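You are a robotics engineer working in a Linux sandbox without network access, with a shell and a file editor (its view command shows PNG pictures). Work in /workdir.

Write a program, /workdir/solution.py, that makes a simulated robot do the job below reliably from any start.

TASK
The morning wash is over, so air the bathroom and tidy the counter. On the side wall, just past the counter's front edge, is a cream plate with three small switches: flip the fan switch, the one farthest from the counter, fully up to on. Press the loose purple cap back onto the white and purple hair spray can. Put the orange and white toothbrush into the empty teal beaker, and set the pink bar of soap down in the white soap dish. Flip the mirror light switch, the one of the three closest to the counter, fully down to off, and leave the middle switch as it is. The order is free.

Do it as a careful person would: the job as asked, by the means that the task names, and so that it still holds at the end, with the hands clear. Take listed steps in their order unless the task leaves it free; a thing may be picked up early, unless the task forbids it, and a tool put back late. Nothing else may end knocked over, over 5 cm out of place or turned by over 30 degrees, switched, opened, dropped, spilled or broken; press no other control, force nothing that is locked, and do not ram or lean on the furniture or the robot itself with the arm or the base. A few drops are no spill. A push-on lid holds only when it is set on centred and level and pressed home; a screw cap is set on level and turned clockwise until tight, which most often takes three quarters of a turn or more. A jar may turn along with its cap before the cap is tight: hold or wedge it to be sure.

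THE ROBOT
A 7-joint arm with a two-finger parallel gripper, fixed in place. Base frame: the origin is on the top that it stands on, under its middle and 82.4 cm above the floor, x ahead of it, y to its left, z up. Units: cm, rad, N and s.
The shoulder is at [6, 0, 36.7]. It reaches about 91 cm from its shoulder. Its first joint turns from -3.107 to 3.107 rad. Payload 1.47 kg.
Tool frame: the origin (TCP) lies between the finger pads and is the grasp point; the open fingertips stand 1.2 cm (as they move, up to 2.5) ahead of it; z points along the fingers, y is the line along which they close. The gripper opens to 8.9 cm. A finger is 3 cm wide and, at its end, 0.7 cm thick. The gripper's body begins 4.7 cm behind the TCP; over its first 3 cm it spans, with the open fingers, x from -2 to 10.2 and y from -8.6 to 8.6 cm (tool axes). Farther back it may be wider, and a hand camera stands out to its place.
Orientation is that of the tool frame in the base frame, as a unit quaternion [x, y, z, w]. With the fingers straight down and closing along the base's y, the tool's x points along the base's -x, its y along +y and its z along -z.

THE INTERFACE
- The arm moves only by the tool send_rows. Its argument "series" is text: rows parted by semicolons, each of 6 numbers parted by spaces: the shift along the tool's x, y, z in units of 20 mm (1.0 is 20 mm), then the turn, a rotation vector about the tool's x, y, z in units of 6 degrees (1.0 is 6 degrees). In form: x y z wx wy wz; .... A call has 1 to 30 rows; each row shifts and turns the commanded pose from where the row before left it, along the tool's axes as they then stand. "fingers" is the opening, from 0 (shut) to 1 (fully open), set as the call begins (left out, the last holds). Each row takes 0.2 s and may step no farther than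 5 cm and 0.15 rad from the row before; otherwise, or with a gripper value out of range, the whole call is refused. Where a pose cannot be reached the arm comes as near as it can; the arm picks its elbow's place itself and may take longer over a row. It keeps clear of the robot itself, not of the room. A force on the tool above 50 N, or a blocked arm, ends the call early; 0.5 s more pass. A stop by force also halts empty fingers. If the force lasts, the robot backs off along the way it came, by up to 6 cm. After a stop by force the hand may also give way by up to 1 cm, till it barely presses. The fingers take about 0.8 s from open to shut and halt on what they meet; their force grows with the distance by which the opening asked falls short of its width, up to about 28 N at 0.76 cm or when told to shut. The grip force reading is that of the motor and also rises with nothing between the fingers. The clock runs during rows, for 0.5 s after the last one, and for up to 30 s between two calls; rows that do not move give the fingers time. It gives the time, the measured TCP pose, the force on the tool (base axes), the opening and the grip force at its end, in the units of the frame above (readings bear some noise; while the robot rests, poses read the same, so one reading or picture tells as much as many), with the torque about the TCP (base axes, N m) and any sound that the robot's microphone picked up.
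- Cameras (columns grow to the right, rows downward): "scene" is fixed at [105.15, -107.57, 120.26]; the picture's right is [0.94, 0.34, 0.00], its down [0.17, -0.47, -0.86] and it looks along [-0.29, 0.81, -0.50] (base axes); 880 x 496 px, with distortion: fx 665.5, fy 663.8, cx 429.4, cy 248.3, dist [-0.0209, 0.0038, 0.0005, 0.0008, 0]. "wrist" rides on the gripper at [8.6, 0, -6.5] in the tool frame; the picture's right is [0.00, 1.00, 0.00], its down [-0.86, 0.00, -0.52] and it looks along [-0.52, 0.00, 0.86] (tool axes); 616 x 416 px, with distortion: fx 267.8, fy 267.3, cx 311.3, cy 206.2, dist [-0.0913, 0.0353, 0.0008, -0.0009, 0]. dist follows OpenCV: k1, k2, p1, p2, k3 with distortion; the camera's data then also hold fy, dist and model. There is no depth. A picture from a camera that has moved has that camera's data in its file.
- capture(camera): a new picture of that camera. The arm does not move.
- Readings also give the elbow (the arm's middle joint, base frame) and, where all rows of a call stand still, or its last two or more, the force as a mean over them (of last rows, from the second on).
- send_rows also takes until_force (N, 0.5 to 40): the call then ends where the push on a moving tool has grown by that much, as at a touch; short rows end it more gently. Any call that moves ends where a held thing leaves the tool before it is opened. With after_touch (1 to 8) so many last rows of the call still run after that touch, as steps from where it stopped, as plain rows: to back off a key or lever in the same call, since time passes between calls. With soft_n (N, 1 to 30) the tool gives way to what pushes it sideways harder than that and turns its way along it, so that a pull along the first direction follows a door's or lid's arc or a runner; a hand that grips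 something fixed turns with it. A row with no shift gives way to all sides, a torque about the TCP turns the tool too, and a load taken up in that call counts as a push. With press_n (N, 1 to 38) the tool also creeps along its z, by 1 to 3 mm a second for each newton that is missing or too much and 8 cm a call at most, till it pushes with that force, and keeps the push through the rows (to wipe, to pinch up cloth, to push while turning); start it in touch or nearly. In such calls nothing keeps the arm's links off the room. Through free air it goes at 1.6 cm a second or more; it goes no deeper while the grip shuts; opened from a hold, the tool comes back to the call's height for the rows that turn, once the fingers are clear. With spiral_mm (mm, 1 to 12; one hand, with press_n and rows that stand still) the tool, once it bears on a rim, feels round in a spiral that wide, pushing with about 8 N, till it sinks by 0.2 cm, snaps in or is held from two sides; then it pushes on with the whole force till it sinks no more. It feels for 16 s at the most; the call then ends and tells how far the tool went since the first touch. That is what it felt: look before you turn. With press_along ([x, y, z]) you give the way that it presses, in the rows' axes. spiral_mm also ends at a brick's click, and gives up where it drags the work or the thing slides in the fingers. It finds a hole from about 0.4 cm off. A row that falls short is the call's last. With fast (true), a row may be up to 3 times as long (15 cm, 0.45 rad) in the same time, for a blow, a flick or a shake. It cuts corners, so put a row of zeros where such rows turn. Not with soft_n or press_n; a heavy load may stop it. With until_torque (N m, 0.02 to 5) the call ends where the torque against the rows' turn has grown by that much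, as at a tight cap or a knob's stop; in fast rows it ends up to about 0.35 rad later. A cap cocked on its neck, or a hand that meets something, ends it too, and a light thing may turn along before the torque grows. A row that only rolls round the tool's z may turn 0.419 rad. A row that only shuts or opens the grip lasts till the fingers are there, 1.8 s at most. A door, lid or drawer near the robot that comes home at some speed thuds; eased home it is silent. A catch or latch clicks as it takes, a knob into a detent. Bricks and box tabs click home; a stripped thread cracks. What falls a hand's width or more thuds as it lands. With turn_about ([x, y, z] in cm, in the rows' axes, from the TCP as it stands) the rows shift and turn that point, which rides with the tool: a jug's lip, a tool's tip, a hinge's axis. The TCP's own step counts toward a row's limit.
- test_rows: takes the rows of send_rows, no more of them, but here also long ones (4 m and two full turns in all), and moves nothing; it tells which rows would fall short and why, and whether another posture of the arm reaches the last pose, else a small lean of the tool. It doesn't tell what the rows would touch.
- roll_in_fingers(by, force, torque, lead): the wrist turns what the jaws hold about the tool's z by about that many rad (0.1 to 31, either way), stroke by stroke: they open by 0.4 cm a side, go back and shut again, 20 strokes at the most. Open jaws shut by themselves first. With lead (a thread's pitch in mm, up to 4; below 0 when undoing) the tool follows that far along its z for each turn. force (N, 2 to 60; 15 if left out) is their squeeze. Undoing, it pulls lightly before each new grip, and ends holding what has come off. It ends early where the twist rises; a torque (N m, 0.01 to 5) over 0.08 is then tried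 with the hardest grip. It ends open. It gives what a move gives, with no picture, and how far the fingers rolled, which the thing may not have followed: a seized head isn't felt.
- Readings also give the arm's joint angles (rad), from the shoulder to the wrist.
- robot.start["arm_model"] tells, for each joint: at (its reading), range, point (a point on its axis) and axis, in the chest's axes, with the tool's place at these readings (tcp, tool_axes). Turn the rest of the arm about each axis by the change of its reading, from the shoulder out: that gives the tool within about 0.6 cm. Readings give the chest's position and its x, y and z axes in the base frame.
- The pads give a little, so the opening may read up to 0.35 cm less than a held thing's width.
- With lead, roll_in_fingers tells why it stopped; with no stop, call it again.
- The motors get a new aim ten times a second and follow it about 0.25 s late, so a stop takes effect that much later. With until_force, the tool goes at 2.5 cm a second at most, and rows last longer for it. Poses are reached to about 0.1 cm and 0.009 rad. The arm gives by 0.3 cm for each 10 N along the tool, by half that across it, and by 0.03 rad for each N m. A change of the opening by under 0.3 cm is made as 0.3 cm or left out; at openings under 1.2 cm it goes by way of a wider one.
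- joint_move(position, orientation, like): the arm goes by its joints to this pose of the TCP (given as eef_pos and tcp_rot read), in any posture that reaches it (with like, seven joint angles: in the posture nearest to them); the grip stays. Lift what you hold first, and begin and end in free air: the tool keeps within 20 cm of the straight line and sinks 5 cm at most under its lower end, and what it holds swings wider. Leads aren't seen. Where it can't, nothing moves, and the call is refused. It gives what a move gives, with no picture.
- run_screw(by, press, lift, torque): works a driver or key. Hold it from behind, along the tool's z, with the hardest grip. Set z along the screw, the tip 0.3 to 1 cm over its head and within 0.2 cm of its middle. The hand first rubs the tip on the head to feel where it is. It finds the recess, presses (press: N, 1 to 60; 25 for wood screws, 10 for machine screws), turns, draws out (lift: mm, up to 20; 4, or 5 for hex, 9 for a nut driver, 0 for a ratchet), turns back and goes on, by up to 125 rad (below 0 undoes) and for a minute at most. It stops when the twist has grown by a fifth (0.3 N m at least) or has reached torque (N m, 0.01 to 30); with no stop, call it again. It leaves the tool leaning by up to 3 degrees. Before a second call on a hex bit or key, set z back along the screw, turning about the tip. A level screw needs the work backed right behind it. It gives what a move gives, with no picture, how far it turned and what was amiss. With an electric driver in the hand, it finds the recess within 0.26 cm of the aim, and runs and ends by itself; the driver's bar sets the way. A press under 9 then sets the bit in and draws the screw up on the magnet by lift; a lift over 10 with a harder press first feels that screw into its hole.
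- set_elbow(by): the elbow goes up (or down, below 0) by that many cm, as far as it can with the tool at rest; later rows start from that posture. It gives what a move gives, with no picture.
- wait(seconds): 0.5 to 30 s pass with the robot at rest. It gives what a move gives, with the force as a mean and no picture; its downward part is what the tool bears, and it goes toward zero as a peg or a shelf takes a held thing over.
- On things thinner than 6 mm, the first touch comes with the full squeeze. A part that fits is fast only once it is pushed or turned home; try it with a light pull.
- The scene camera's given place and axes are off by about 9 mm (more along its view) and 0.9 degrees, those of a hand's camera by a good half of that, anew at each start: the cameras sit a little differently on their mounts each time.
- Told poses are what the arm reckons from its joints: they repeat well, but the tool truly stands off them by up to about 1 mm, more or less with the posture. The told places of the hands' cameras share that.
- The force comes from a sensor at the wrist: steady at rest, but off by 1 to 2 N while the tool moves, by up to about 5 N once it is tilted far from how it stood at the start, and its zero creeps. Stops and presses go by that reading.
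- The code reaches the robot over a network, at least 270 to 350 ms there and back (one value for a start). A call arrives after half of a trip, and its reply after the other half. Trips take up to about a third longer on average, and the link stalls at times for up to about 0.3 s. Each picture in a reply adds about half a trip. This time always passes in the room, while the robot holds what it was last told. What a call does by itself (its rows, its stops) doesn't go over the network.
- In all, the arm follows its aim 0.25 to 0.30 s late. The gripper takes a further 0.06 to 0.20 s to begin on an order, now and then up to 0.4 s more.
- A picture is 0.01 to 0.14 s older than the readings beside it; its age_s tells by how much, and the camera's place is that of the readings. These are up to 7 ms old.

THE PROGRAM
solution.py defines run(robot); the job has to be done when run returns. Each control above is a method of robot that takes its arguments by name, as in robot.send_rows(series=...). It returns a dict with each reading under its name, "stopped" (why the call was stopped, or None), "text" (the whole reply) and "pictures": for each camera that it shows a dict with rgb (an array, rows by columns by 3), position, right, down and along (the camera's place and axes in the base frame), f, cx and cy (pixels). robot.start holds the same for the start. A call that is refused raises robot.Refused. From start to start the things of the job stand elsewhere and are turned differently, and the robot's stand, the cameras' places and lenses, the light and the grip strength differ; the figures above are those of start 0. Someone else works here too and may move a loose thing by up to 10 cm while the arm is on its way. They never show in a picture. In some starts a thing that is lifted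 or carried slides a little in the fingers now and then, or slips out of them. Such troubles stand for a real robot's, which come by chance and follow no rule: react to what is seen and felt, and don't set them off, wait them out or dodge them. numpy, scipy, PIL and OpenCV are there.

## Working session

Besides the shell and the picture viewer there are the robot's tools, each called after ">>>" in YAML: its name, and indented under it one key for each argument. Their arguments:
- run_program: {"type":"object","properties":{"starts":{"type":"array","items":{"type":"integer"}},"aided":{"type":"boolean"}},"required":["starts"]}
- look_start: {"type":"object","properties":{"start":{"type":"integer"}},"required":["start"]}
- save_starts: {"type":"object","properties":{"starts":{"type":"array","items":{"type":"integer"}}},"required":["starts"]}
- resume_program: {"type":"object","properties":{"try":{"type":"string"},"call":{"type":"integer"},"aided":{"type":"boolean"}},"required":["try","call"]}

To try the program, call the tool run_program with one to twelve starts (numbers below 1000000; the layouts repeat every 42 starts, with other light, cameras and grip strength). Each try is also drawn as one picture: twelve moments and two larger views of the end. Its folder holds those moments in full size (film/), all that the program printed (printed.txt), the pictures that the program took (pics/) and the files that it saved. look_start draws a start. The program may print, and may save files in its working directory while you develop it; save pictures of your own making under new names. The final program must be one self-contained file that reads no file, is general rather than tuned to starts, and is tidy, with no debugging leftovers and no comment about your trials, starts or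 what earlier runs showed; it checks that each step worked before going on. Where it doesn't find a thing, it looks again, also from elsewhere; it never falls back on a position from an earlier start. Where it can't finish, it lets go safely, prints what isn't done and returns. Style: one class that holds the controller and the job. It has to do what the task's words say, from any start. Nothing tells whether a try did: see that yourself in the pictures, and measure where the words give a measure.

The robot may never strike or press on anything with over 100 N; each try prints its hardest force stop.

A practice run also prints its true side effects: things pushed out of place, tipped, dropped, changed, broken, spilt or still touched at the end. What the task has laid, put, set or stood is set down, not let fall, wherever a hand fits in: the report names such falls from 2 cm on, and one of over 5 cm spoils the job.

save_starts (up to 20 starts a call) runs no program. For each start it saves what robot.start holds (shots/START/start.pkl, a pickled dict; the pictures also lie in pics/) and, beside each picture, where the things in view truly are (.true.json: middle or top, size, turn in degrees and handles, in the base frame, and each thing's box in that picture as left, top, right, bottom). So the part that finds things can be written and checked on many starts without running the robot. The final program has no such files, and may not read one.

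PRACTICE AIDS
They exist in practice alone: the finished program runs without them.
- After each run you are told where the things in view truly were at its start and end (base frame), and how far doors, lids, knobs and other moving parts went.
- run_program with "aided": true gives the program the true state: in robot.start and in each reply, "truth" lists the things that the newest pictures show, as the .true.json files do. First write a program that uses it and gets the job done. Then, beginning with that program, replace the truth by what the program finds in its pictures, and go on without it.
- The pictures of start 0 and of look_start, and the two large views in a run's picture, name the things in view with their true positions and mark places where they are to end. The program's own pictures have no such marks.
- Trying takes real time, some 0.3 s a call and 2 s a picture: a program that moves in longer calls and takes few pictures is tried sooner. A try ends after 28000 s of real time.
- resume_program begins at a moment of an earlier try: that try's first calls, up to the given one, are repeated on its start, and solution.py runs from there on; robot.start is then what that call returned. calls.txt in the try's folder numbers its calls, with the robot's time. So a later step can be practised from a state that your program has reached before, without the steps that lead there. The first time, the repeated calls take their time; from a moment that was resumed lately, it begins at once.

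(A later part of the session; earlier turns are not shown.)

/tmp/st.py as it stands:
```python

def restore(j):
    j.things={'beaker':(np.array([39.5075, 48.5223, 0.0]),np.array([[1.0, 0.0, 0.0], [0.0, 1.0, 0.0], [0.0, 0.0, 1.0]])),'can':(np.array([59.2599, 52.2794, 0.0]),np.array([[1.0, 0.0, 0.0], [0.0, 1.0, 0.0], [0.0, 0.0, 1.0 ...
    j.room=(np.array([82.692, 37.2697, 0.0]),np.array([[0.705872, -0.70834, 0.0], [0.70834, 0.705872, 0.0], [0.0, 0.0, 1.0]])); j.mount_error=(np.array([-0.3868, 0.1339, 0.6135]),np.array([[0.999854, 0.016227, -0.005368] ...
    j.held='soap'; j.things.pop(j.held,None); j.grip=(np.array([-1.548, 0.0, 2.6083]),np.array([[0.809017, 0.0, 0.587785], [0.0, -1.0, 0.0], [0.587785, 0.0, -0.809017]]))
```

```bash
cd /workdir; cat src/c2_look.py
```

```text
    # ---- Seeing ----

    def view_of(self, picture):
        """The view in a picture just taken, with what the hand and its load hide struck out."""
        view = new_view(picture)
        view.pose = compose(view.pose, self.mount_error)
        (p, R), balls = self.tool, np.vstack([finger_balls(self.gap), hand_balls(self.gap)])
        for pixel, depth, radius in zip(*project(view, p + balls[:, :3] @ R.T), balls[:, 3]):
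            if depth > 3:
                cv2.circle(view.clear, np.int32(pixel).tolist(), int((radius + 0.45) * view.lens[0, 0] / depth), 0, -1)
        for points, _, _ in PARTS[self.held] if self.held else ():
            p, R = compose(self.tool, self.grip)
            hull = cv2.convexHull(np.int32(project(view, p + points @ R.T)[0].clip(-3000, 3000)))
            cv2.polylines(cv2.fillConvexPoly(view.clear, hull, 0), [hull], True, 0, 24)
        return view

    def capture(self):
        return self.view_of(self.robot.capture(camera="wrist")["pictures"]["wrist"])

    def marks(self, name, pose, view, things=None):
        """The marks on a thing's outlines, part by part; if things are given, only those that are in plain sight."""
        (p, R), found = pose, []
        for points, colour, count in PARTS[name]:
            pixels, depth = project(view, p + points @ R.T)
            if depth.min() < 2:
                continue
            points, normals = outline(points, pixels, count)
            placed = p + points @ R.T
            shown = sample(view.clear, project(view, placed)[0]) > 0
            if things is not None and shown.any():
                rays = placed + np.linspace(0.02, 0.75, 32)[:, None, None] * (view.pose[0] - placed)
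                shown &= self.distance(rays, things).min(0) > 0.15
            if shown.any():
                found.append((points[shown], normals[shown], colour))
        return found

    def fit(self, name, pose, views, things, steps=(0.8, 0.4, 0.15, 0.05)):
        """Fit a thing to the views from a pose nearby.

        Gives the pose, how well the visible marks bear it out, and how many whole outlines they amount to.
        """
        for step in steps:
            span = np.arange(-2, 3) * step
            x, y, w = grid(span, span, (0.0,) if name in ROUND else span)
            z, yaw = (w, 0 * w) if name == "plate" else (0 * w, w / SIZE[name][0])
            poses = pose[0] + np.c_[x, y, z], spin(2, yaw) @ pose[1]
            marks = [self.marks(name, pose, view, things) for view in views]
            score = sum(support(view, seen, poses, 0.6 * step) for view, seen in zip(views, marks))
            pose = picked(poses, (score - 0.01 * (x ** 2 + y ** 2 + w ** 2)).argmax())
        count = sum(len(part[0]) for seen in marks for part in seen)
        score = sum(support(view, seen, stacked([pose]), 0.1)[0] for view, seen in zip(views, marks))
        return pose, score / max(count, 1) / WELL_SEEN[name], count / sum(part[2] for part in PARTS[name])

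    def search(self, name, views, things, height=0.0):
        """Look for a thing at a height all over the counter. Gives the pose that the views bear out best, or None."""
        (origin, axes), colour = self.room, PARTS[name][0][1]
        turn = 0.1 if name in ROUND else 2 * np.pi if name == "brush" else np.pi
        x, y = grid(np.arange(-6, 6.1), np.arange(-6, 6.1))
        rough = []
        for cell in zip(*grid(np.arange(-81, 0, 12), np.arange(COUNTER_EDGE + 6, 60, 12), [height])):
            middle = origin + axes @ cell
            spots = middle + np.c_[x, y, 0 * x] @ axes.T
            spots = spots[self.distance(spots + UP, things) > min(SIZE[name][1], 2) - 1.5]
            useful = [view for view in views if len(spots) and (not colour or sample(
                tint(view, colour), project(view, spots + 0.6 * SIZE[name][2] * UP)[0]).max() > 0.5)]
            for R in spin(2, np.arange(0, turn, np.pi / 12)) if useful else ():
                poses = spots, np.tile(R, (len(spots), 1, 1))
                score = sum(support(view, self.marks(name, (middle, R), view), poses, 0.5) for view in useful)
                rough.append((score.max(), picked(poses, score.argmax())))
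        fits = [self.fit(name, pose, views, things) for _, pose in sorted(rough, key=lambda found: -found[0])[:10]]
        self.note("search", name, height, *max(((f[1], f[2]) for f in fits if f[2] > 0.75), default=(0, 0)))
        fits = [(quality * share / (share + 0.5), pose) for pose, quality, share in fits if quality > SEEN and share > 0.75]
        return max(fits, key=lambda found: found[0])[1] if fits else None

    def recognise(self, name, views):
        """Find a thing in the views, in its home or on the counter. Tells whether it is there."""
        pose, home = None, self.things.get(HOME.get(name))
        self.things.pop(name, None)
        if name in ("cap", "can") and not self.held == "cap":
            on_can = self.search("cap", views, self.others("cap", "can"), CAP_SEAT)
            if on_can:
                self.things.update(cap=on_can, can=raised(on_can, -CAP_SEAT))
                return True
        elif name == "soap" and home:
            pose, quality, share = self.fit(name, raised(home, DISH_FLOOR), views, self.others("dish"))
            self.note("in dish", quality, share, (pose[0] - home[0]) @ home[1])
            pose = pose if quality > GONE and share > 0.6 else None
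        elif name == "brush" and home:
            mouth = home[0] + lathe(*[(r, SIZE["beaker"][2]) for r in np.sqrt(np.arange(0.2, 10, 0.4))])
            if self.note("orange", max(sample(tint(view, "orange") * view.clear, project(view, mouth)[0]).mean() for view in views)) > 0.02:
                pose = home[0] + SIZE["brush"][0] * UP, spin(1, -np.pi / 2)
        pose = pose or self.search(name, views, self.things)
        if pose:
            self.things[name] = pose
        return name in self.things

    def forget(self, name, place):
        """A thing is no longer where it was known to be; it will be looked for around this place."""
        for gone in [name] + [inside for inside in self.stowed if HOME[inside] == name]:
            self.things.pop(gone, None)
            self.last_seen[gone] = place * FLAT

    def look(self):
        """Take a view, and bring what is known of the things near the hand up to date."""
        view = self.capture()
        for name, known in self.others(*self.stowed).items():
            if np.linalg.norm(known[0] - view.pose[0]) < 42:
                pose, quality, share = self.fit(name, known, [view], self.others(name))
                self.note("look", name, quality, share, pose[0] - known[0])
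                if quality > SEEN and share > 0.7:
                    self.things[name] = pose
                elif share > 0.35 and quality < GONE * 0.75 ** self.false_alarms[name]:
                    self.forget(name, known[0])
        return view

    def check_beaker(self):
        """Make sure that the beaker's colour shows between the fingers, where it is to surround the held brush."""
        view, place = self.capture(), self.things["beaker"][0]
        hull = cv2.convexHull(np.int32(project(view, place + PARTS["beaker"][0][0])[0].clip(-3000, 3000)))
        teal = tint(view, "teal") * cv2.fillConvexPoly(np.zeros_like(view.clear), hull, 1)
        middle = int(view.lens[0, 2])
        if self.note("teal", teal[:, middle - 25:middle + 25].sum()) < 200 and not self.false_alarms["beaker"]:
            self.forget("beaker", place)
            raise Setback("the beaker is no longer where it was")

    # ---- Going to look ----

    def views_from(self, origin, along, vantages):
        """Views from vantages, which are given in a level frame with this origin and heading."""
        views = []
        for *place, yaw, pitch in vantages:
            R = pointing(along + yaw, pitch + CAMERA_LEAN)
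            with contextlib.suppress(Setback):
                self.travel((origin + spin(2, along) @ place - R @ CAMERA_PLACE, R))
                views.append(self.capture())
        return views

    def go_over(self, spot):
        """Bring the camera to where it has a clear view from above of a spot on the counter."""
        yaw, slant = grid(np.arange(12) * np.pi / 6, np.linspace(-0.6, 0.6, 7))
        R, balls = pointing(yaw, slant - 0.2 + CAMERA_LEAN), self.moving_balls()
        height = np.maximum(33, CRUISE + 1 - (R[:, 2] @ (balls[:, :3] - CAMERA_PLACE).T - balls[:, 3]).min(1))
        sight = height[:, None] * (UP - np.tan(slant)[:, None] * spin(2, yaw)[:, :, 0])
        p = spot * FLAT + sight - R @ CAMERA_PLACE
        q, strain = postures(p, R)
        tall = {name: pose for name, pose in self.things.items() if np.linalg.norm((pose[0] - spot) * FLAT) > 3}
        leeway = self.distance(spot * FLAT + np.linspace(0.15, 0.8, 10)[:, None, None] * sight, tall).min(0)
        cost = (self.effort((p, R), self.gap, self.things, 0) + 5 * slant ** 2 + 0.6 * np.clip(4 - leeway, 0, 9)
                + 0.3 * abs(q - self.joints).max(1))
        self.travel(picked((p, R), cost.argmin()))

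    def find(self, name):
        """Look for a thing from above: first where it was last, then all along the counter. Tells whether it is found."""
        origin, axes = self.room
        sweep = [origin + axes @ (x, y, 0) for y in (28, 46) for x in (-12, -32, -52)]
        missed = name not in self.things
        last = self.last_seen.get(name, sweep[0]) if missed else self.things[name][0] * FLAT
        for spot in [last] + sorted(sweep, key=lambda spot: np.linalg.norm(spot - last)):
            try:
                self.go_over(spot)
            except Setback as setback:
                self.note("no view", name, str(setback))
                continue
            if self.recognise(name, [self.look()]):
                self.false_alarms[name] += missed and np.linalg.norm(self.things[name][0] - last) < 0.7
                return True
        return False

    def find_missing(self):
        """Look for every thing whose place isn't known, other than those already sought in vain."""
        for name in SIZE:
            if name not in {*self.things, *self.lost, self.held} and not self.find(name):
                self.lost.add(name)

    def find_room(self, views):
        """Place the room by the counter's front edge and the switch plate. Tells whether both are seen."""
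        along, left, length = counter_edge(views)
        axes = spin(2, along)
        starts = [SHOULDER * FLAT + axes @ (ahead, left - COUNTER_EDGE, SWITCH_HEIGHT) for ahead in range(55, 105, 2)]
        fits = [self.fit("plate", (start, axes), views, None) for start in starts]
        (p, R), quality, share = max(fits, key=lambda found: found[1] * min(found[2], 1))
        self.note("room", length, quality, share)
        if length > 18 and quality > SEEN and share > 0.7:
            self.room, self.switch_height = (p * FLAT, R), p[2]
        return self.room is not None

    def survey(self):
        """Find the room and the things in it, and learn from the same views how the camera sits on the hand."""
        self.mount_error = NO_CHANGE
        foot, views = SHOULDER * FLAT, [self.capture()]
        for yaw in (-0.7, 0.5, -1.7):
            if counter_edge(views)[2] < 18:
                views += self.views_from(foot, yaw, [(38, 0, 50, 0, 0)])
        along, _, length = counter_edge(views)
        if length < 18:
            raise Setback("the counter's edge is not to be seen")
        views = self.views_from(foot, along, NEAR_VIEWS)
        for vantage in ((50, -20, 45, -0.2, 1.1), (50, -5, 48, -0.6, 1.0)):
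            if not self.find_room(views):
                views += self.views_from(foot, along, [vantage])
        if not self.find_room(views):
            raise Setback("the switch plate is not to be seen")
        toward_wall = self.room[1][:, 0]
        views += self.views_from(foot + toward_wall * ((self.room[0] - foot) @ toward_wall), along, FAR_VIEWS)
        self.mount_error = mount_error(views)
        for view in views:
            view.pose = compose(view.pose, self.mount_error)
        self.find_room(views)
        for name in ("beaker", "can", "dish", "cap", "soap", "brush"):
            self.recognise(name, views)

    def lever_state(self, lever):
        """Look at the plate from close by, place it anew, and tell whether a lever is up (1) or down (-1)."""
        for aside, above in ((0.1, 7), (-0.15, 9), (0.25, 4)):
            plate = raised(self.room, self.switch_height)
            reach = np.linalg.norm((plate[0] - SHOULDER) * FLAT)
            vantage = min(reach - 24, 72), 0, self.switch_height + above, aside * lever, 1.2
            for view in self.views_from(SHOULDER * FLAT, bearing(plate[0]), [vantage]):
                (p, R), quality, share = self.fit("plate", plate, [view], None, (0.4, 0.3, 0.12, 0.04))
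                up, down = (support(view, self.marks("lever", pose, view), stacked([pose]), 0.05)[0] / 20 for pose in
                            ((p + SWITCH_PITCH * lever * R[:, 1], R @ spin(1, way * LEVER_SWING)) for way in (1, -1)))
                self.note("lever", quality, share, up, down, (p - plate[0]) @ R)
                if quality > SEEN and share > 0.6 and abs(up - down) > 0.15:
                    self.room, self.switch_height = (p * FLAT, R), p[2]
                    return 1 if up > down else -1
        raise Setback("the lever can't be made out")
```

```bash
cd /workdir; cat src/e_job.py
```

```text
    # ---- Taking and setting down ----

    def check_plan(self, planned):
        """Look, and make sure that no thing stands clearly elsewhere than was planned for."""
        self.look()
        for name, (p, R) in planned.items():
            now = self.nearest_alike(name, self.things[name], R) if name in self.things else None
            if now is None or np.linalg.norm(now[0] - p) > 1.0 or np.linalg.norm(turn_between(R, now[1])) > 0.2:
                raise Setback(f"the {name} is no longer where it was")

    def come_down(self, name, start, hold):
        """Bring the tool to just over its hold on a thing, looking on the way down. Gives the thing's pose."""
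        planned = dict(self.things)
        self.travel(raised(compose(start, hold), CRUISE))
        for height in (9.0, 4.0, 1.0):
            self.check_plan(planned)
            start = self.nearest_alike(name, self.things[name], start[1])
            p, R = raised(compose(start, hold), height)
            self.move((p * FLAT + self.tool[0][2] * UP, R), (p, R))
        return start

    def touch_down(self, pose, touch=3.0):
        """Go down to a pose, and a little beyond, till something bears the tool. Gives how far over it that was."""
        if self.tool[0][2] < pose[0][2] + 1.4 or not self.glide(raised(pose, 1.2), pace=0.4, touch=touch + 1):
            self.glide(raised(pose, -1.2), pace=0.12, touch=touch)
        return self.tool[0][2] - pose[0][2]

    def take(self, name, start, hold):
        self.set_gap(APPROACH_GAP[name])
        start = self.come_down(name, start, hold)
        if name != "brush":
            self.move(compose(start, hold))
        elif abs(self.note("touch", self.touch_down(compose(start, hold)))) > 0.6:
            raise Setback("the fingers did not get down to the counter beside the brush")
        self.set_gap(0)
        self.note("gap", self.gap)
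        if not HELD_GAP[name][0] < self.gap < HELD_GAP[name][1]:
            self.set_gap(APPROACH_GAP[name])
            raise Setback(f"the fingers missed the {name}")
        self.held = name
        del self.things[name]
        self.grip = compose(invert(self.tool), start)[0] * [1, 0, 1], hold[1].T

    def tool_for(self, goal):
        """The tool's pose that puts the held thing at the goal."""
        return compose(goal, invert(self.grip))

    def let_go(self, load=None):
        """Open the fingers a little, leave the thing where it is and rise.

        With load, the upward force on the tool as it carried the thing, make sure that nothing clings to them.
        """
        name, self.held = self.held, None
        self.things[name] = compose(self.tool, self.grip)
        self.set_gap(RELEASE_GAP[name])
        p, R = self.tool
        for gap in (6.4, 5.8, 6.9) if load is not None else ():
            self.glide(raised((p, R), 1.6), pace=0.3)
            if self.note("relief", self.rest(1.5)[2] - load) > 0.2:
                break
            self.touch_down((p, R))
            self.set_gap(gap)
        if name == "brush" and self.things[name][1][2, 0] > 0.7:
            self.glide((p - 4.5 * R[:, 2] + 2 * UP, R), pace=0.5, touch=6)
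        self.rise()

    def set_down(self, goal):
        """Carry the held thing to a pose on the bare counter and leave it there."""
        planned = dict(self.things)
        self.travel(raised(self.tool_for(goal), CRUISE))
        for height in (9.0, 3.0):
            self.check_plan(planned)
            self.move(raised(self.tool_for(goal), height))
        if self.note("down", self.touch_down(self.tool_for(goal))) > 2.5:
            raise Setback(f"the {self.held} met something over the counter")
        self.let_go()

    def free_hand(self):
        """Lay whatever the hand holds on a free spot of the counter."""
        if self.held:
            spots = self.free_spots(self.held)
            cost = self.handling(self.held, self.things, spots, stacked([invert(self.grip)]))[0]
            if not np.isfinite(cost).any():
                raise Setback(f"there is no spot to lay the {self.held} down")
            self.set_down(picked(spots, cost.argmin()))

    # ---- The moves that a plan is made of ----

    def lay_down(self, name, start, hold, goal):
        self.take(name, start, hold)
        self.set_down(goal)

    def slide(self, name, start, hold, goal):
        self.take(name, start, hold)
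        self.nudged.add(name)
        self.move(raised(self.tool, 0.5), raised(self.tool_for(goal), 0.5), pace=0.3, touch=10)
        self.touch_down(self.tool_for(goal))
        self.let_go()

    def push(self, name, start, hold, goal):
        self.set_gap(0)
        pose, shift = compose(self.come_down(name, start, hold), hold), goal[0] - start[0]
        if name == "dish":
            self.touch_down(pose)
            self.nudged.add(name)
            self.bear_down((self.tool[0] + shift, self.tool[1]))
        else:
            self.move(pose)
            p, R = self.tool
            slack = self.clearance(*stacked([self.tool]), finger_balls(0), {name: self.things[name]}, floor=False)[0]
            self.glide((p + shift + slack * unit(shift), R), pace=0.4, touch=6)
            self.glide((self.tool[0] - unit(shift), R), pace=0.4, touch=6)
        self.things[name] = goal
        self.rise()

    def put_home(self, name, start, hold, _):
        self.take(name, start, hold)
        for tries_left in (2, 1, 0):
            try:
                load = self.bring_home(name)
                break
            except Setback as setback:
                self.note("again", str(setback))
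                if not self.held or not tries_left or not self.find(HOME[name]):
                    raise
                self.find_missing()
        if name == "cap":
            self.press_cap(load)
        self.let_go(load if name == "soap" else None)

    def bring_home(self, name):
        """Carry the held thing over its home and lower it till the home bears it.

        Gives the upward force on the tool as it was just before.
        """
        planned, home = dict(self.things), HOME[name]
        if home not in planned:
            raise Setback(f"the {home} is not to be seen")
        cost = self.handling(name, planned, self.homes(name, planned), stacked([invert(self.grip)]), True)[0]
        if not np.isfinite(cost.min()):
            raise Setback(f"the {name} can't be brought to the {home} as it is held")

        def over_home(height):
            return raised(self.tool_for(picked(self.homes(name, self.things), cost.argmin())), height)

        self.travel(over_home(CRUISE - CAP_SEAT * (name == "cap")))
        for height in {"cap": (4.5, 4.5), "soap": (9.0, 4.0, 4.0), "brush": (11.5, 11.5)}[name]:
            self.check_plan(planned)
            self.move(over_home(self.tool[0][2] - over_home(0)[0][2]), over_home(height))
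        load = self.rest(1.5)[2]
        off = self.seat_cap(over_home(0)) if name == "cap" else self.touch_down(over_home(0), 2.5)
        if not -0.6 < self.note("off", off) < 0.95:
            raise Setback(f"the {name} did not come to rest in its place")
        if name == "brush":
            self.check_beaker()
        return load

    def seat_cap(self, pose):
        """Lower the cap over the can's top. Gives how far over the pose it comes to rest.

        Where its rim lands on the can instead, the torque tells on which side, and the cap is moved that way.
        """
        for _ in range(7):
            force, torque = self.rest(1.0), np.array(self.reading["wrist_torque"])
            off = self.touch_down(pose, 2.5)
            if not 0.95 < off < 4:
                break
            push = self.bear_down(*[self.tool] * 8) - force
            rim = self.tool[1] @ self.grip[0]
            twist = 100 * (np.array(self.reading["wrist_torque"]) - torque) - np.cross(rim, push)
            self.note("rim", off, np.cross(UP, twist) / push[2])
            pose = pose[0] + unit(np.cross(UP, twist)) * (0.3 if off < 2.6 else 0.7), pose[1]
            self.glide(raised(self.tool, 1.0), pace=0.3)
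            self.move(raised(pose, off + 1.0), pace=0.2)
        return off

    def press_cap(self, load):
        """Press the cap home; once it is fast, the can comes along when the cap is lifted a little."""
        for push in (16, 23, 30):
            self.glide(raised(self.tool, -3), pace=0.15, touch=push)
            self.glide(raised(self.tool, 1.2), pace=0.2)
            self.cap_locked = self.note("weight", load - self.rest(1.5)[2]) > 0.55
            self.touch_down(raised(self.tool, -0.6), 2.5)
            if self.cap_locked:
                return
        raise Setback("the cap did not lock on the can")

    # ---- The switches ----

    def lever_push(self, lever, way):
        """The tool's pose that has the shut fingers' edge on a level with the lever's pivot; None if out of reach."""
        origin, axes = self.room
        spot = origin + axes @ [-1.5, SWITCH_PITCH * lever, self.switch_height]
        yaw, pitch = grid(np.linspace(0, 1, 6), np.linspace(0, 0.32, 5))
        R = pointing(heading(axes) + yaw * wrap(bearing(spot) - heading(axes)), np.pi / 2 - pitch)
        p = spot - R @ [1.5 * way, 0, fingertip(0)]
        corners = np.array([(x, y, fingertip(0)) for x in (-1.5, 1.5) for y in (-0.7, 0.7)])
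        room = -((p[:, None] + corners @ R.transpose(0, 2, 1) - origin) @ axes[:, 0]).max(1)
        cost = postures(p + 2 * UP, R, 121)[1] + postures(p - 2 * UP, R, 121)[1] - 4 * room
        return picked((p, R), cost.argmin()) if np.isfinite(cost.min()) else None

    def push_lever(self, pose, way):
        back = -unit(pose[1][:, 2] * FLAT)
        p, R = raised(pose, -1.9 * way)
        self.set_gap(0)
        self.travel((p + 8 * back, R))
        self.move((p + 2.5 * back, R))
        self.glide((p, R), pace=0.3, touch=8)
        self.glide(raised(pose, 0.3 * way), pace=0.12, touch=8)
        p = self.tool[0] - 0.3 * way * UP
        self.glide((p + 4 * back, R), pace=0.6)
        self.glide((p + 14 * back, R))

    def graze_lever(self, lever, way, aside):
        """Flip a lever that only the outer corner of a fingertip reaches, with the arm at full stretch."""
        origin, axes = self.room
        self.set_gap(5.2)
        corner = np.array([-1.5, self.gap / 2 + 0.6, fingertip(self.gap)])
        off_axis = corner * FLAT
        line = unit((HAND[2] + corner[2]) * UP + unit(off_axis) * (np.linalg.norm(off_axis) - HAND[0]))
        toward = unit((origin + axes @ [-2.05, SWITCH_PITCH * lever + aside, 0] - SHOULDER) * FLAT)

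        def stretched(height, distance):
            rise = self.switch_height + way * height - SHOULDER[2]
            ray = toward * np.sqrt(distance ** 2 - rise ** 2) + rise * UP
            R = frame(ray, UP - axes[:, 1]) @ frame(line, np.array([1.0, 0, 0])).T
            return SHOULDER + ray - R @ corner, R

        self.travel(stretched(-2.0, 86))
        self.glide(*[stretched(-2.0, d) for d in (90, 92, 93, 93.6)], pace=0.6)
        for _ in range(5):
            self.glide(stretched(-2.0, FULL_STRETCH + 0.1), pace=0.07)
            if np.linalg.norm(compose(self.tool, (corner, np.eye(3)))[0] - SHOULDER) > FULL_STRETCH - 0.02:
                break
        self.note("stretch", np.linalg.norm(compose(self.tool, (corner, np.eye(3)))[0] - SHOULDER))
        self.glide(*[stretched(h, FULL_STRETCH + 0.1) for h in np.linspace(-1.9, 0.8, 25)], touch=15)
        self.glide(*[stretched(0.8, d) for d in (93, 90, 84, 76)])

    # ---- The job ----

    def flip(self, lever, way):
        """Flip the lever numbered 1 (nearest the counter) or -1 (farthest from it) up (1) or down (-1)."""
        asides = [0.1, 1.1, 0.6, 0.35, 0.85, 0.6]
        while self.lever_state(lever) != way:
            if not asides:
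                raise Setback("the lever did not go over")
            pose, aside = self.lever_push(lever, way), asides.pop()
            if pose is None:
                self.graze_lever(lever, way, aside)
            else:
                self.push_lever(pose, way)

    def is_home(self, name):
        (p, R), home = self.things[name], self.things[HOME[name]]
        along, across, up = abs((p - home[0]) @ home[1])
        if name == "soap":
            return up > 0.5 and along < 1.6 and across < 1.2 and abs(R[:, 0] @ home[1][:, 1]) < 0.35
        return up > 5 and (name != "cap" or self.cap_locked)

    def put_away(self, name):
        """Bring a thing to its home, making room first where that is needed, and see that it is there."""
        for _ in range(5):
            self.find_missing()
            for needed in (name, HOME[name]):
                if needed not in self.things:
                    self.lost.discard(needed)
                    raise Setback(f"the {needed} is not to be seen")
            if self.is_home(name):
                self.stowed.add(name)
                return
            move, moved, *how = self.plan(name)
            move(moved, *how)
            self.find(moved)
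        raise Setback(f"the {name} is not in its place")

    def attempt(self, step, *arguments, tries=6):
        """Do a step, starting it anew after a setback. Gives the last setback if it can't be done."""
        for _ in range(tries):
            try:
                self.free_hand()
                return step(*arguments)
            except Setback as setback:
                trouble = self.note("SETBACK", str(setback))
                with contextlib.suppress(Setback):
                    self.rise()
        return trouble

    def drop_off(self):
        """As a last resort, leave what the hand holds on whatever lies under it."""
        with contextlib.suppress(Setback):
            if self.held:
                self.glide((self.tool[0] * FLAT, self.tool[1]), pace=0.3, touch=3)
                self.let_go()

    def run(self):
        steps = {"the mirror light is not switched off": (self.flip, 1, -1),
                 "the fan is not switched on": (self.flip, -1, 1),
                 "the soap is not in its dish": (self.put_away, "soap"),
                 "the cap is not on the can": (self.put_away, "cap"),
                 "the toothbrush is not in the beaker": (self.put_away, "brush")}
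        lost = self.attempt(self.survey, tries=2)
        troubles = {undone: lost or self.attempt(*step) for undone, step in steps.items()}
        # Once more: the other steps may have made room for one that failed, or a thing may have been disturbed since.
        for undone, step in steps.items():
            if not lost and step[0] == self.put_away:
                troubles[undone] = self.attempt(*step, tries=3)
        if self.attempt(self.rise, tries=2):
            self.drop_off()
        report = [f"Not done: {undone}: {trouble}." for undone, trouble in troubles.items() if trouble]
        print("\n".join(report) or "The job is done.")


def run(robot):
    BathroomJob(robot).run()
```

```bash
cd /workdir; cat src/d_plan.py; cat dev/rec.py dev/watch.py dev/st.py mk.sh; cat dev/tr.sh dev/state.py dev/lib.py
```

```text
    # ---- Choosing grips and places ----

    @staticmethod
    def holds(name):
        """The tool poses, in the thing's frame, that grip it, and how much each is to be avoided."""
        if name == "cap":
            tilt, height = grid(np.radians(np.arange(-20, 61, 5)), (4.0, 4.7))
            return (np.outer(height, UP), pointing(0 * tilt, tilt)), 0.5 * tilt ** 2 + 0.6 * (height - 4.0)
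        if name == "beaker":
            tilt = np.radians(np.arange(-15, 61, 15))
            return (np.outer(9.3 + 0 * tilt, UP), pointing(0 * tilt, tilt)), 0.5 * tilt ** 2
        if name == "soap":
            along, side, tilt = grid((0.0,), (0.0,), np.radians(np.arange(-30, 49, 6)))
            lowest, gap, inset, avoid = 0.55 - 0.4 * abs(tilt), 5.5, 0.9, 1.5 * tilt ** 2
        else:
            along, side, tilt = grid((-5, -2.5, 0, 3, 4, 5), (0, np.pi), np.radians((-30, -20, 0, 20, 30, 40, 50)))
            lowest, gap, inset, avoid = 0.0, 1.0, 0.5, 0.5 * tilt ** 2 + 0.3 * (along == 3)
        R = pointing(side, tilt)
        # The spot of the pads that is to meet the thing lies toward the corner that hangs lowest.
        spot = np.outer(np.clip(4 * tilt, -1, 1), [inset - 1.5, 0, 0]) + (fingertip(gap) - inset) * UP
        x = along - (R @ spot[..., None])[:, 0, 0]
        return (np.c_[x, 0 * x, lowest + fingertip(gap) * np.cos(tilt) + 1.5 * abs(np.sin(tilt))], R), avoid

    @staticmethod
    def alike(name, pose):
        """The poses that leave a thing looking as it does in this one."""
        yaw = np.arange(0, 2 * np.pi, np.pi / 18 if name in ROUND else 2 * np.pi if name == "brush" else np.pi)
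        return np.tile(pose[0], (len(yaw), 1)), pose[1] @ spin(2, yaw)

    @staticmethod
    def nearest_alike(name, pose, wanted):
        """The pose that looks like this one and is turned most nearly as wanted."""
        R = pose[1].T @ wanted
        yaw = np.arctan2(R[1, 0] - R[0, 1], R[0, 0] + R[1, 1])
        yaw = yaw if name in ROUND else 0 if name == "brush" else np.pi * np.round(yaw / np.pi)
        return pose[0], pose[1] @ spin(2, yaw)

    def homes(self, name, things):
        """The poses in which a thing is put away."""
        if name == "cap":
            return self.alike(name, raised(things["can"], CAP_SEAT))
        if name == "soap":
            return self.alike(name, raised(things["dish"], DISH_FLOOR))
        lean, yaw = grid((-0.2, 0.0, 0.2), np.arange(18) * np.pi / 9)
        R = spin(2, yaw) @ spin(1, lean - np.pi / 2)
        foot = things["beaker"][0] + BEAKER_FLOOR * UP - 4 * R[:, :, 0] * FLAT
        return foot + R @ [SIZE["brush"][0], 0, -0.5], R

    def handling(self, name, things, poses, holds, home=False):
        """How hard it is to take or leave a thing with each of the holds (rows) at each of the poses (columns)."""
        around = {other: pose for other, pose in things.items() if other != name}
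        beside = {other: pose for other, pose in around.items() if not home or other != HOME[name]}
        h, i = grid(np.arange(len(holds[0])), np.arange(len(poses[0])))
        tools = compose(picked(poses, i), picked(holds, h))
        cost = self.effort(tools, (RELEASE_GAP if home else APPROACH_GAP)[name], around if name == "brush" else beside,
                           CRUISE - CAP_SEAT * (home and name == "cap"))
        return (cost + 0.5 * (1 + tools[1][:, 2, 2]) ** 2).reshape(len(holds[0]), -1)

    def homing(self, name, things):
        """For each hold, how hard it is to put the thing away with it."""
        holds, cost = self.holds(name)
        if name == "brush":
            cost = np.where(holds[0][:, 0] + 1.8 * holds[1][:, 0, 2] > 2.2, cost, np.inf)
        ok = np.isfinite(cost)
        cost[ok] += self.handling(name, things, self.homes(name, things), picked(holds, ok), True).min(1)
        return cost

    def picking(self, name, things):
        """For each hold, how hard it is to take the thing with it, and the thing's pose that goes with that."""
        starts = self.alike(name, things[name])
        cost = self.handling(name, things, starts, self.holds(name)[0])
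        if self.clearance(*stacked([things[name]]), thing_balls(name), {}, floor=False)[0] < -0.2:
            cost += np.inf
        return cost.min(1), picked(starts, cost.argmin(1))

    def fits(self, name, poses, things):
        """The room that a thing has in each pose on the counter: from the others, and from the counter's edge."""
        around = {other: pose for other, pose in things.items() if other != name}
        from_edge = (poses[0] - self.room[0]) @ self.room[1][:, 1] - COUNTER_EDGE
        return np.minimum(self.clearance(*poses, thing_balls(name), around, floor=False), from_edge - 3.5)

    def free_spots(self, name):
        """Poses in which a thing could be laid down, at the few most open spots of the counter."""
        x, y = grid(np.arange(-80, -5, 2.0), np.arange(COUNTER_EDGE + 6, 41, 2.0))
        p = self.room[0] + np.c_[x, y, 0 * x] @ self.room[1].T
        radius = np.linalg.norm((p - SHOULDER) * FLAT, axis=1)
        worth = (np.minimum(self.distance(p + UP, self.others(name)), 7) + np.minimum(y - COUNTER_EDGE, 12) / 2
                 + np.minimum(self.distance(p + 9 * UP, self.others(name)), 13) - abs(radius - 48) / 6)
        spots = []
        for _ in range(3):
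            spots.append(p[worth.argmax()])
            worth[np.linalg.norm(p - spots[-1], axis=1) < 9] = -np.inf
        i, yaw = grid(np.arange(3), np.arange(18) * np.pi / 9)
        poses = np.array(spots)[i], spin(2, yaw)
        return picked(poses, self.fits(name, poses, self.things) > 1.2)

    def shifts(self, name):
        """The poses to which a thing can be shifted along the counter."""
        start = self.things[name]
        length, angle = grid((5, 8, 12) if name in HOME else (NUDGE,), np.arange(16) * np.pi / 8)
        steps = length[:, None] * spin(2, angle)[:, :, 0]
        R = np.tile(start[1], (len(steps), 1, 1))
        room = np.min([self.fits(name, (start[0] + share * steps, R), self.things) for share in (0.35, 0.7, 1)], 0)
        ok = room > min(0.6, self.fits(name, stacked([start]), self.things)[0])
        return list(zip(start[0] + steps[ok], R[ok]))

    def pushing(self, name, goal):
        """How hard it is to bring a flat thing to the goal with the shut fingers, and their pose in its frame.

        They go behind the slippery soap, and onto the floor of the dish.
        """
        start, inside = self.things[name], name == "dish"
        way = unit((goal[0] - start[0]) @ start[1])
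        behind, yaw, tilt = grid((0.0, -1.2) if inside else np.arange(4.5, 11), np.arange(12) * np.pi / 6,
                                 (0, 0.35, 0.7, -0.35, -0.7))
        R = pointing(np.arctan2(way[1], way[0]) + yaw, tilt)
        p = -behind[:, None] * way - R[:, :, 2] * (fingertip(0) - 0.8)
        p[:, 2] = (DISH_FLOOR if inside else 0.4) + fingertip(0) * np.cos(tilt) + 1.5 * abs(np.sin(tilt))
        cost = 0.1 * abs(behind) + 0.5 * tilt ** 2 + (not inside) * (abs(np.sin(2 * yaw)) + 0.5 * np.cos(yaw) ** 2)
        cost += self.effort(compose(start, (p, R)), 0, self.others(name) if inside else self.things, CRUISE)
        cost += self.effort(compose(goal, (p + 2 * way * (not inside), R)), 0, self.others(name), CRUISE)
        return cost.min() / 2, picked((p, R), cost.argmin())

    def plan(self, name):
        """The next move toward putting a thing away, as (what to do, to which thing, its pose, the hold, the goal).

        Where the thing or its home is hemmed in, the move only makes room.
        """
        holds, avoid = self.holds(name)
        picking, starts = self.picking(name, self.things)
        homing = self.homing(name, self.things)
        h = (picking + homing).argmin()
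        cost, best = picking[h] + homing[h], (self.put_home, name, picked(starts, h), picked(holds, h), None)
        if cost > 6 and np.isfinite(picking.min()) and np.isfinite(homing.min()):
            spots = self.free_spots(name)
            there = self.handling(name, self.things, spots, holds)
            total = (picking + avoid)[:, None] + there + (there + homing[:, None]).min(0) + 1
            if total.size and total.min() < cost:
                h, s = np.unravel_index(total.argmin(), total.shape)
                cost, best = total.min(), (self.lay_down, name, picked(starts, h), picked(holds, h), picked(spots, s))
        for other in ("soap", "dish") if name == "soap" else ("beaker",):
            if cost < 9 or other in self.nudged or other not in self.things:
                continue
            options = []
            for goal in self.shifts(other):
                things = {**self.things, other: goal}
                after = self.picking(name, things)[0] + (self.homing(name, things) if other == "dish" else homing)
                options.append((after.min() + 0.15 * np.linalg.norm(goal[0] - self.things[other][0]) + 2, goal))
            for after, goal in sorted(options, key=lambda option: option[0])[:12]:
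                if after < cost:
                    extra, move = self.shifting(other, goal)
                    if after + extra < cost:
                        cost, best = after + extra, move
        self.note("plan", name, best[0].__name__, best[1], cost)
        if not np.isfinite(cost):
            raise Setback(f"the hand has no room to bring the {name} to the {HOME[name]}")
        return best

    def shifting(self, name, goal):
        """How hard it is to shift a thing along the counter to the goal, and the move that does it."""
        if name not in ROUND:
            cost, hold = self.pushing(name, goal)
            return cost, (self.push, name, self.things[name], hold, goal)
        holds, avoid = self.holds(name)
        starts, goals = self.alike(name, self.things[name]), self.alike(name, goal)
        cost = avoid[:, None] + sum(self.handling(name, self.things, poses, holds) for poses in (starts, goals))
        h, i = np.unravel_index(cost.argmin(), cost.shape)
        return cost.min() / 2, (self.slide, name, picked(starts, i), picked(holds, h), picked(goals, i))

class Recorder:
    def __init__(s,robot): s.r=robot; s.start=robot.start; s.Refused=robot.Refused; s.f=open('trace.txt','w'); s.n=0; s.t=0
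    def __getattr__(s,name):
        def call(**k):
            import sys
            who='<'.join(f.f_code.co_name for f in [sys._getframe(i) for i in (1,2,3)])
            o={a:b for a,b in k.items() if a in('fingers','until_force','press_n','soft_n')}
            if 'like' in k: o=np.array(k['like'])
            try: r=getattr(s.r,name)(**k)
            except s.Refused as e: s.f.write('- %.0f REFUSED %s %s %s %s\n'%(s.t,name,o,np.array(k.get('position',0)),e)); s.f.flush(); raise
            s.n+=1; s.t=r.get('clock',s.t)
            if 'eef_pos' in r: s.f.write('%d %.0f %s %s %s p%s q%s F%s g%.2f %s\n'%(s.n,r['clock'],who,name[:4],o if len(o) else '',np.array(r['eef_pos']),np.array(r['joint angles']),np.array(r['ft_force']),r['opening'],(r['stopped'] or '')[:70]+str(r.get('sound') or '')))
            else: s.f.write('%d %s %s %s\n'%(s.n,who,name,r['text'][:200].replace('\n',' ') if name=='test_rows' else ''))
            s.f.flush(); return r
        return call

import pickle
np.set_printoptions(precision=2,suppress=True,linewidth=170)
NAMES={'hair spray can':'can','tooth beaker':'beaker','toothbrush':'brush','bar of soap':'soap','soap dish':'dish','lid':'cap'}
class Dev(BathroomJob):
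    log=[]; said=[]; T={}; f=open('notes.txt','w')
    def note(s,*a):
        t=' '.join(['%.0f'%s.reading['clock']]+[str(np.round(v,2)) if not isinstance(v,str) else v for v in a])
        s.f.write(t+'\n'); s.f.flush()
        if a[0] in('SETBACK','again') and len(s.said)<3: s.said.append(t); print(t)
        return a[-1]
    def take_truth(s,tr):
        for t in tr:
            k=NAMES.get(t['name'])
            if k=='cap' and abs(t['size'][0]-4.8)>.11: continue
            old=s.T.get(t['name']); s.T[t['name']]=t
            if k and k==s.held:
                e=compose(s.tool,s.grip); c=e[0]+e[1][:,2]*SIZE[k][2]/2; d=s.tool[1].T@(np.array(t['centre'])-c); dt=t['tilt']-np.degrees(np.arccos(e[1][2,2]))
                s.note('T held',k,d,dt)
            elif k and old and np.linalg.norm(np.subtract(t['centre'],old['centre']))>.6: s.note('T MOVED',k,np.subtract(t['centre'],old['centre']),'tilt',t['tilt'],'tcp',s.tool[0]-old['centre'])
    def errors(s):
        e={k:np.linalg.norm((s.things[k][0]-s.T[n]['centre'])[:2]) for n,k in NAMES.items() if k in s.things and n in s.T}
        s.note('T err',' '.join('%s %.2f'%i for i in e.items()))
    def capture(s):
        import sys
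        r=s.robot.capture(camera='wrist'); s.take_truth(r.get('truth',()))
        who={'survey':'start','check_beaker':'check_beaker','views_from':'lever' if sys._getframe(2).f_code.co_name=='lever_state' else 'survey'}.get(sys._getframe(1).f_code.co_name,sys._getframe(3).f_code.co_name)
        s.log.append(dict(name=who,pic=r['pictures']['wrist'],tool=s.tool,gap=s.gap,held=s.held,grip=s.grip,truth=r.get('truth',()),q=s.reading['joint angles'],t=s.reading['clock'],all=dict(s.T),things=dict(s.things),room=s.room,mount=s.mount_error))
        s.note('pic',len(s.log)-1,who)
        return s.view_of(r['pictures']['wrist'])
    def survey(s):
        s.take_truth(s.robot.start.get('truth',())); BathroomJob.survey(s); s.errors(); s.room_error()
    def room_error(s):
        f=s.T.get('fan switch')
        if f: Y=unit(f['axis']); o=(np.array(f['pivot'])+4.6*Y)*FLAT; s.note('T room',(s.room[0]-o)@s.room[1]+(s.switch_height-32.6)*UP,np.degrees(s.room[1][:,0]@Y))
    def lever_state(s,l): r=BathroomJob.lever_state(s,l); s.room_error(); return r
    def look(s): v=BathroomJob.look(s); s.errors(); return v
def run(robot):
    j=Dev(Recorder(robot))
    try: j.run()
    finally: pickle.dump(j.log,open('log.pkl','wb'))
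import sys,glob,re,numpy as np,collections
np.set_printoptions(precision=2,suppress=True,linewidth=170)
A=collections.defaultdict(list)
def nums(s): return [float(x) for x in re.findall(r'-?\d+\.?\d*(?:e-?\d+)?',s)]
for r in sorted(d for a in sys.argv[1:] for d in glob.glob(f'/workdir/runs/{a}_*')):
    ev=[]; nm=r.split('start')[1]; held=None; last={}
    for l in open(r+'/notes.txt'):
        w=l.split(); k=w[1]; add=lambda key,v:A[key].append((v,nm))
        if k in('SETBACK','again','no'): ev.append(w[0]+' '+' '.join(w[2:])[:45])
        if k=='rim': ev.append('rim%s'%w[2])
        if k=='plan': held=w[2]; ev+=[w[3]+':'+w[4]]*(w[3]!='put_home'); add('cost',float(w[5]))
        if k in('off','gap','touch','down'): add(k+' '+held,float(w[2]))
        if k in('weight','relief','teal','stretch'): add(k,float(w[2]))
        if k=='orange' and float(w[2])>0: add(k,float(w[2]))
        if k=='in': add('indish+' if float(w[3])>.5 else 'indish-',float(w[3]))
        if k=='lever': v=nums(l)[1:]; add('plate q',v[0]); add('lever',abs(v[2]-v[3]))
        if k=='room': v=nums(l)[1:]; add('room len',v[0]); add('room q',v[1])
        if k=='search': add('search %s %s %s'%(w[2],w[3],'+' if float(w[4])>.62 else '-'),float(w[4]))
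        if k=='look' and float(w[4])>.35: add('look %s %s'%(w[2],'+' if float(w[3])>.3 else '-'),float(w[3]))
        if k=='T' and w[2]=='room': v=nums(l)[1:]; add('roomerr',max(map(abs,v[:3]))); add('roomyaw',abs(v[3]))
        if k=='T' and w[2]=='err' and 'survey' not in last:
            last['survey']=1; add('found',(len(w)-3)/2)
            for a,b in zip(w[3::2],w[4::2]): add('err '+a,float(b))
        if k=='T' and w[2]=='held': v=nums(l)[1:]; add('slide '+w[3],np.linalg.norm(v[:3])); add('tiltslide '+w[3],abs(v[3]))
        if k=='T' and w[2]=='MOVED':
            v=nums(l)[1:]
            if np.hypot(*v[:2])>2.5 and abs(v[2])<1: ev.append('%s MOVED %s %.0f@%.0f'%(w[0],w[3],np.hypot(*v[:2]),np.linalg.norm(v[4:7])))
            if w[3]=='cap' and v[3]>10 or w[3]=='soap' and v[3]>3: ev.append('%s TILT %s %.0f'%(w[0],w[3],v[3]))
            if w[3]=='brush' and v[3]>20: add('brush tilt',v[3])
    n=open(r+'/trace.txt').read().count('REFUSED'); ev+=['refused%d'%n]*(n>0)
    if ev: print(nm,'; '.join(ev))
for k in sorted(A):
    v=sorted(A[k]); print('%s n%d: %.2f(%s) %.2f .. %.2f .. %.2f %.2f(%s)'%(k,len(v),*v[0],v[min(1,len(v)-1)][0],v[len(v)//2][0],v[max(-2,-len(v))][0],*v[-1]),end=' | ')
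#!/bin/bash
cd /workdir; cat src/a_base.py src/b_see.py src/c_arm.py src/c2_look.py src/d_plan.py src/e_job.py dev/rec.py dev/watch.py "$@" > solution.py; python3 -m py_compile solution.py
#!/bin/bash
# run t0 t1
awk -v a=$2 -v b=$3 '$2+0>=a && $2+0<=b' runs/$1/trace.txt | grep -v ' wait ' | sed -E "s/command<//; s/<genexpr><glide//; s/'until_force'/uf/; s/ +/ /g" | cut -c1-${4:-150}
# usage: state.py RUN pic_index [held grip_pic]  -> prints a 'restore(j)' function
import sys,pickle,numpy as np
L=pickle.load(open(f'/workdir/runs/{sys.argv[1]}/log.pkl','rb')); e=L[int(sys.argv[2])]
def lit(p): return '(np.array(%r),np.array(%r))'%(np.round(p[0],4).tolist(),np.round(p[1],6).tolist())
print('\ndef restore(j):')
print('    j.things={%s}'%','.join('%r:%s'%(k,lit(p)) for k,p in e['things'].items()))
print('    j.room=%s; j.mount_error=%s'%(lit(e['room']),lit(e['mount'])))
if len(sys.argv)>3: print('    j.held=%r; j.things.pop(j.held,None); j.grip=%s'%(sys.argv[3],lit(L[int(sys.argv[4])]['grip'])))
import sys,time,pickle,glob; sys.path.insert(0,'dev')
import os
for _f in ('a_base','b_see'): exec(open(f'/workdir/src/{_f}.py').read())
if os.path.exists('/workdir/src/c2_look.py'): exec(''.join(open(f'/workdir/src/{f}.py').read() for f in ('c_arm','c2_look','d_plan','e_job')))
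from sheet import sheet
from data import log,tru,NAMES
np.set_printoptions(precision=2,suppress=True,linewidth=170)
def true_room(T):
    f=[t for t in T if t['name']=='fan switch'][0]; Y=unit(f['axis']); X=np.cross(Y,UP); return (np.array(f['pivot'])+4.6*Y)*FLAT,np.column_stack([X,Y,UP])
RUNS=[f'023_start{s}' for s in (0,)]+[f'024_start{s}' for s in (10,11,14,17,22,32,40,36,6,21,12)]
def job_at(j,e):
    j.reading={'eef_pos':e['tool'][0],'tcp_rot':Rotation.from_matrix(e['tool'][1]).as_quat(),'opening':e['gap'],'joint angles':e['q'],'clock':e['t']}; j.held=e['held']; j.grip=e['grip']
    return j.view_of(e['pic'])
def tpose(k,t):
    return np.array(t['centre'])*FLAT+t['foot_top_z'][0]*UP*(t['foot_top_z'][0]>.5),spin(2,0 if k in ROUND else np.radians(t['yaw']))
def load(r,cache={}):
    class R: start={}
    j=BathroomJob(R); j.note=lambda *a:a[-1]; L=log(r); fn=f'runs/{r}/cal.pkl'
    if os.path.exists(fn): j.mount_error=pickle.load(open(fn,'rb'))
    else: j.mount_error=mount_error([job_at(j,e) for e in L if e['name']=='survey']); pickle.dump(j.mount_error,open(fn,'wb'))
    j.room=true_room(L[0]['all'].values()); j.switch_height=32.6
    return j,L
def err(k,p,t):
    q=BathroomJob.nearest_alike(k,p,t[1]); return np.r_[(q[0]-t[0])[:2],np.degrees(wrap(heading(q[1])-heading(t[1])))]
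def overlay(j,v,k,pose,size=300,things=None,r=None,edges=False):
    c=pose[0]+pose[1][:,2]*(SIZE[k][2]/2 if k in SIZE else 0); uv,d=project(v,c); h=(r or max(SIZE.get(k,(9,))[0]*1.3,SIZE.get(k,(0,0,0))[2]*.7))*268/max(d,5); z=size/2/h
    rgb=v.rgb[...,::-1].copy(); rgb[v.clear==0]//=2
    if edges: rgb[np.linalg.norm(edge_field(v,None,0),axis=-1)>.3]=(255,128,0)
    im=cv2.warpAffine(rgb,np.array([[z,0,size/2-z*uv[0]],[0,z,size/2-z*uv[1]]]),(size,size),flags=cv2.INTER_CUBIC)
    for P,n,col in j.marks(k,pose,v,things):
        for p in (project(v,pose[0]+P@pose[1].T)[0]-uv)*z+size/2: cv2.circle(im,np.int32(p*16).tolist(),16,(0,255,0) if col else (0,0,255),-1,cv2.LINE_AA,4)
    return im
```

```bash
cd /workdir; ls runs/034_start24; cat runs/034_start24/printed.txt | tail -20; cat runs/034_start24/notes.txt | head; cut -c1-250 runs/034_start24/trace.txt | head -30
```

```text
calls.txt
film
film.png
log.pkl
notes.txt
pics
printed.txt
solution.py
trace.txt
  File "solution.py", line 1379, in run
    try: j.run()
         ~~~~~^^
  File "solution.py", line 1310, in run
    lost = self.attempt(self.survey, tries=2)
  File "solution.py", line 1290, in attempt
    return step(*arguments)
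  File "solution.py", line 1371, in survey
    s.take_truth(s.robot.start.get('truth',())); BathroomJob.survey(s); s.errors(); s.room_error()
                                                 ~~~~~~~~~~~~~~~~~~^^^
  File "solution.py", line 812, in survey
    if not self.find_room(views):
           ~~~~~~~~~~~~~~^^^^^^^
  File "solution.py", line 790, in find_room
    along, left, length = counter_edge(views)
                          ~~~~~~~~~~~~^^^^^^^
  File "solution.py", line 339, in counter_edge
    floor = np.fmax.reduce([np.where(sample(view.clear, at), sample(tint(view, "floor"), at), np.nan)
                            for view, at in zip(views, pixels)])
ValueError: zero-size array to reduction operation fmax which has no identity
0 pic 0 start
1 capture<survey<survey capture 
```

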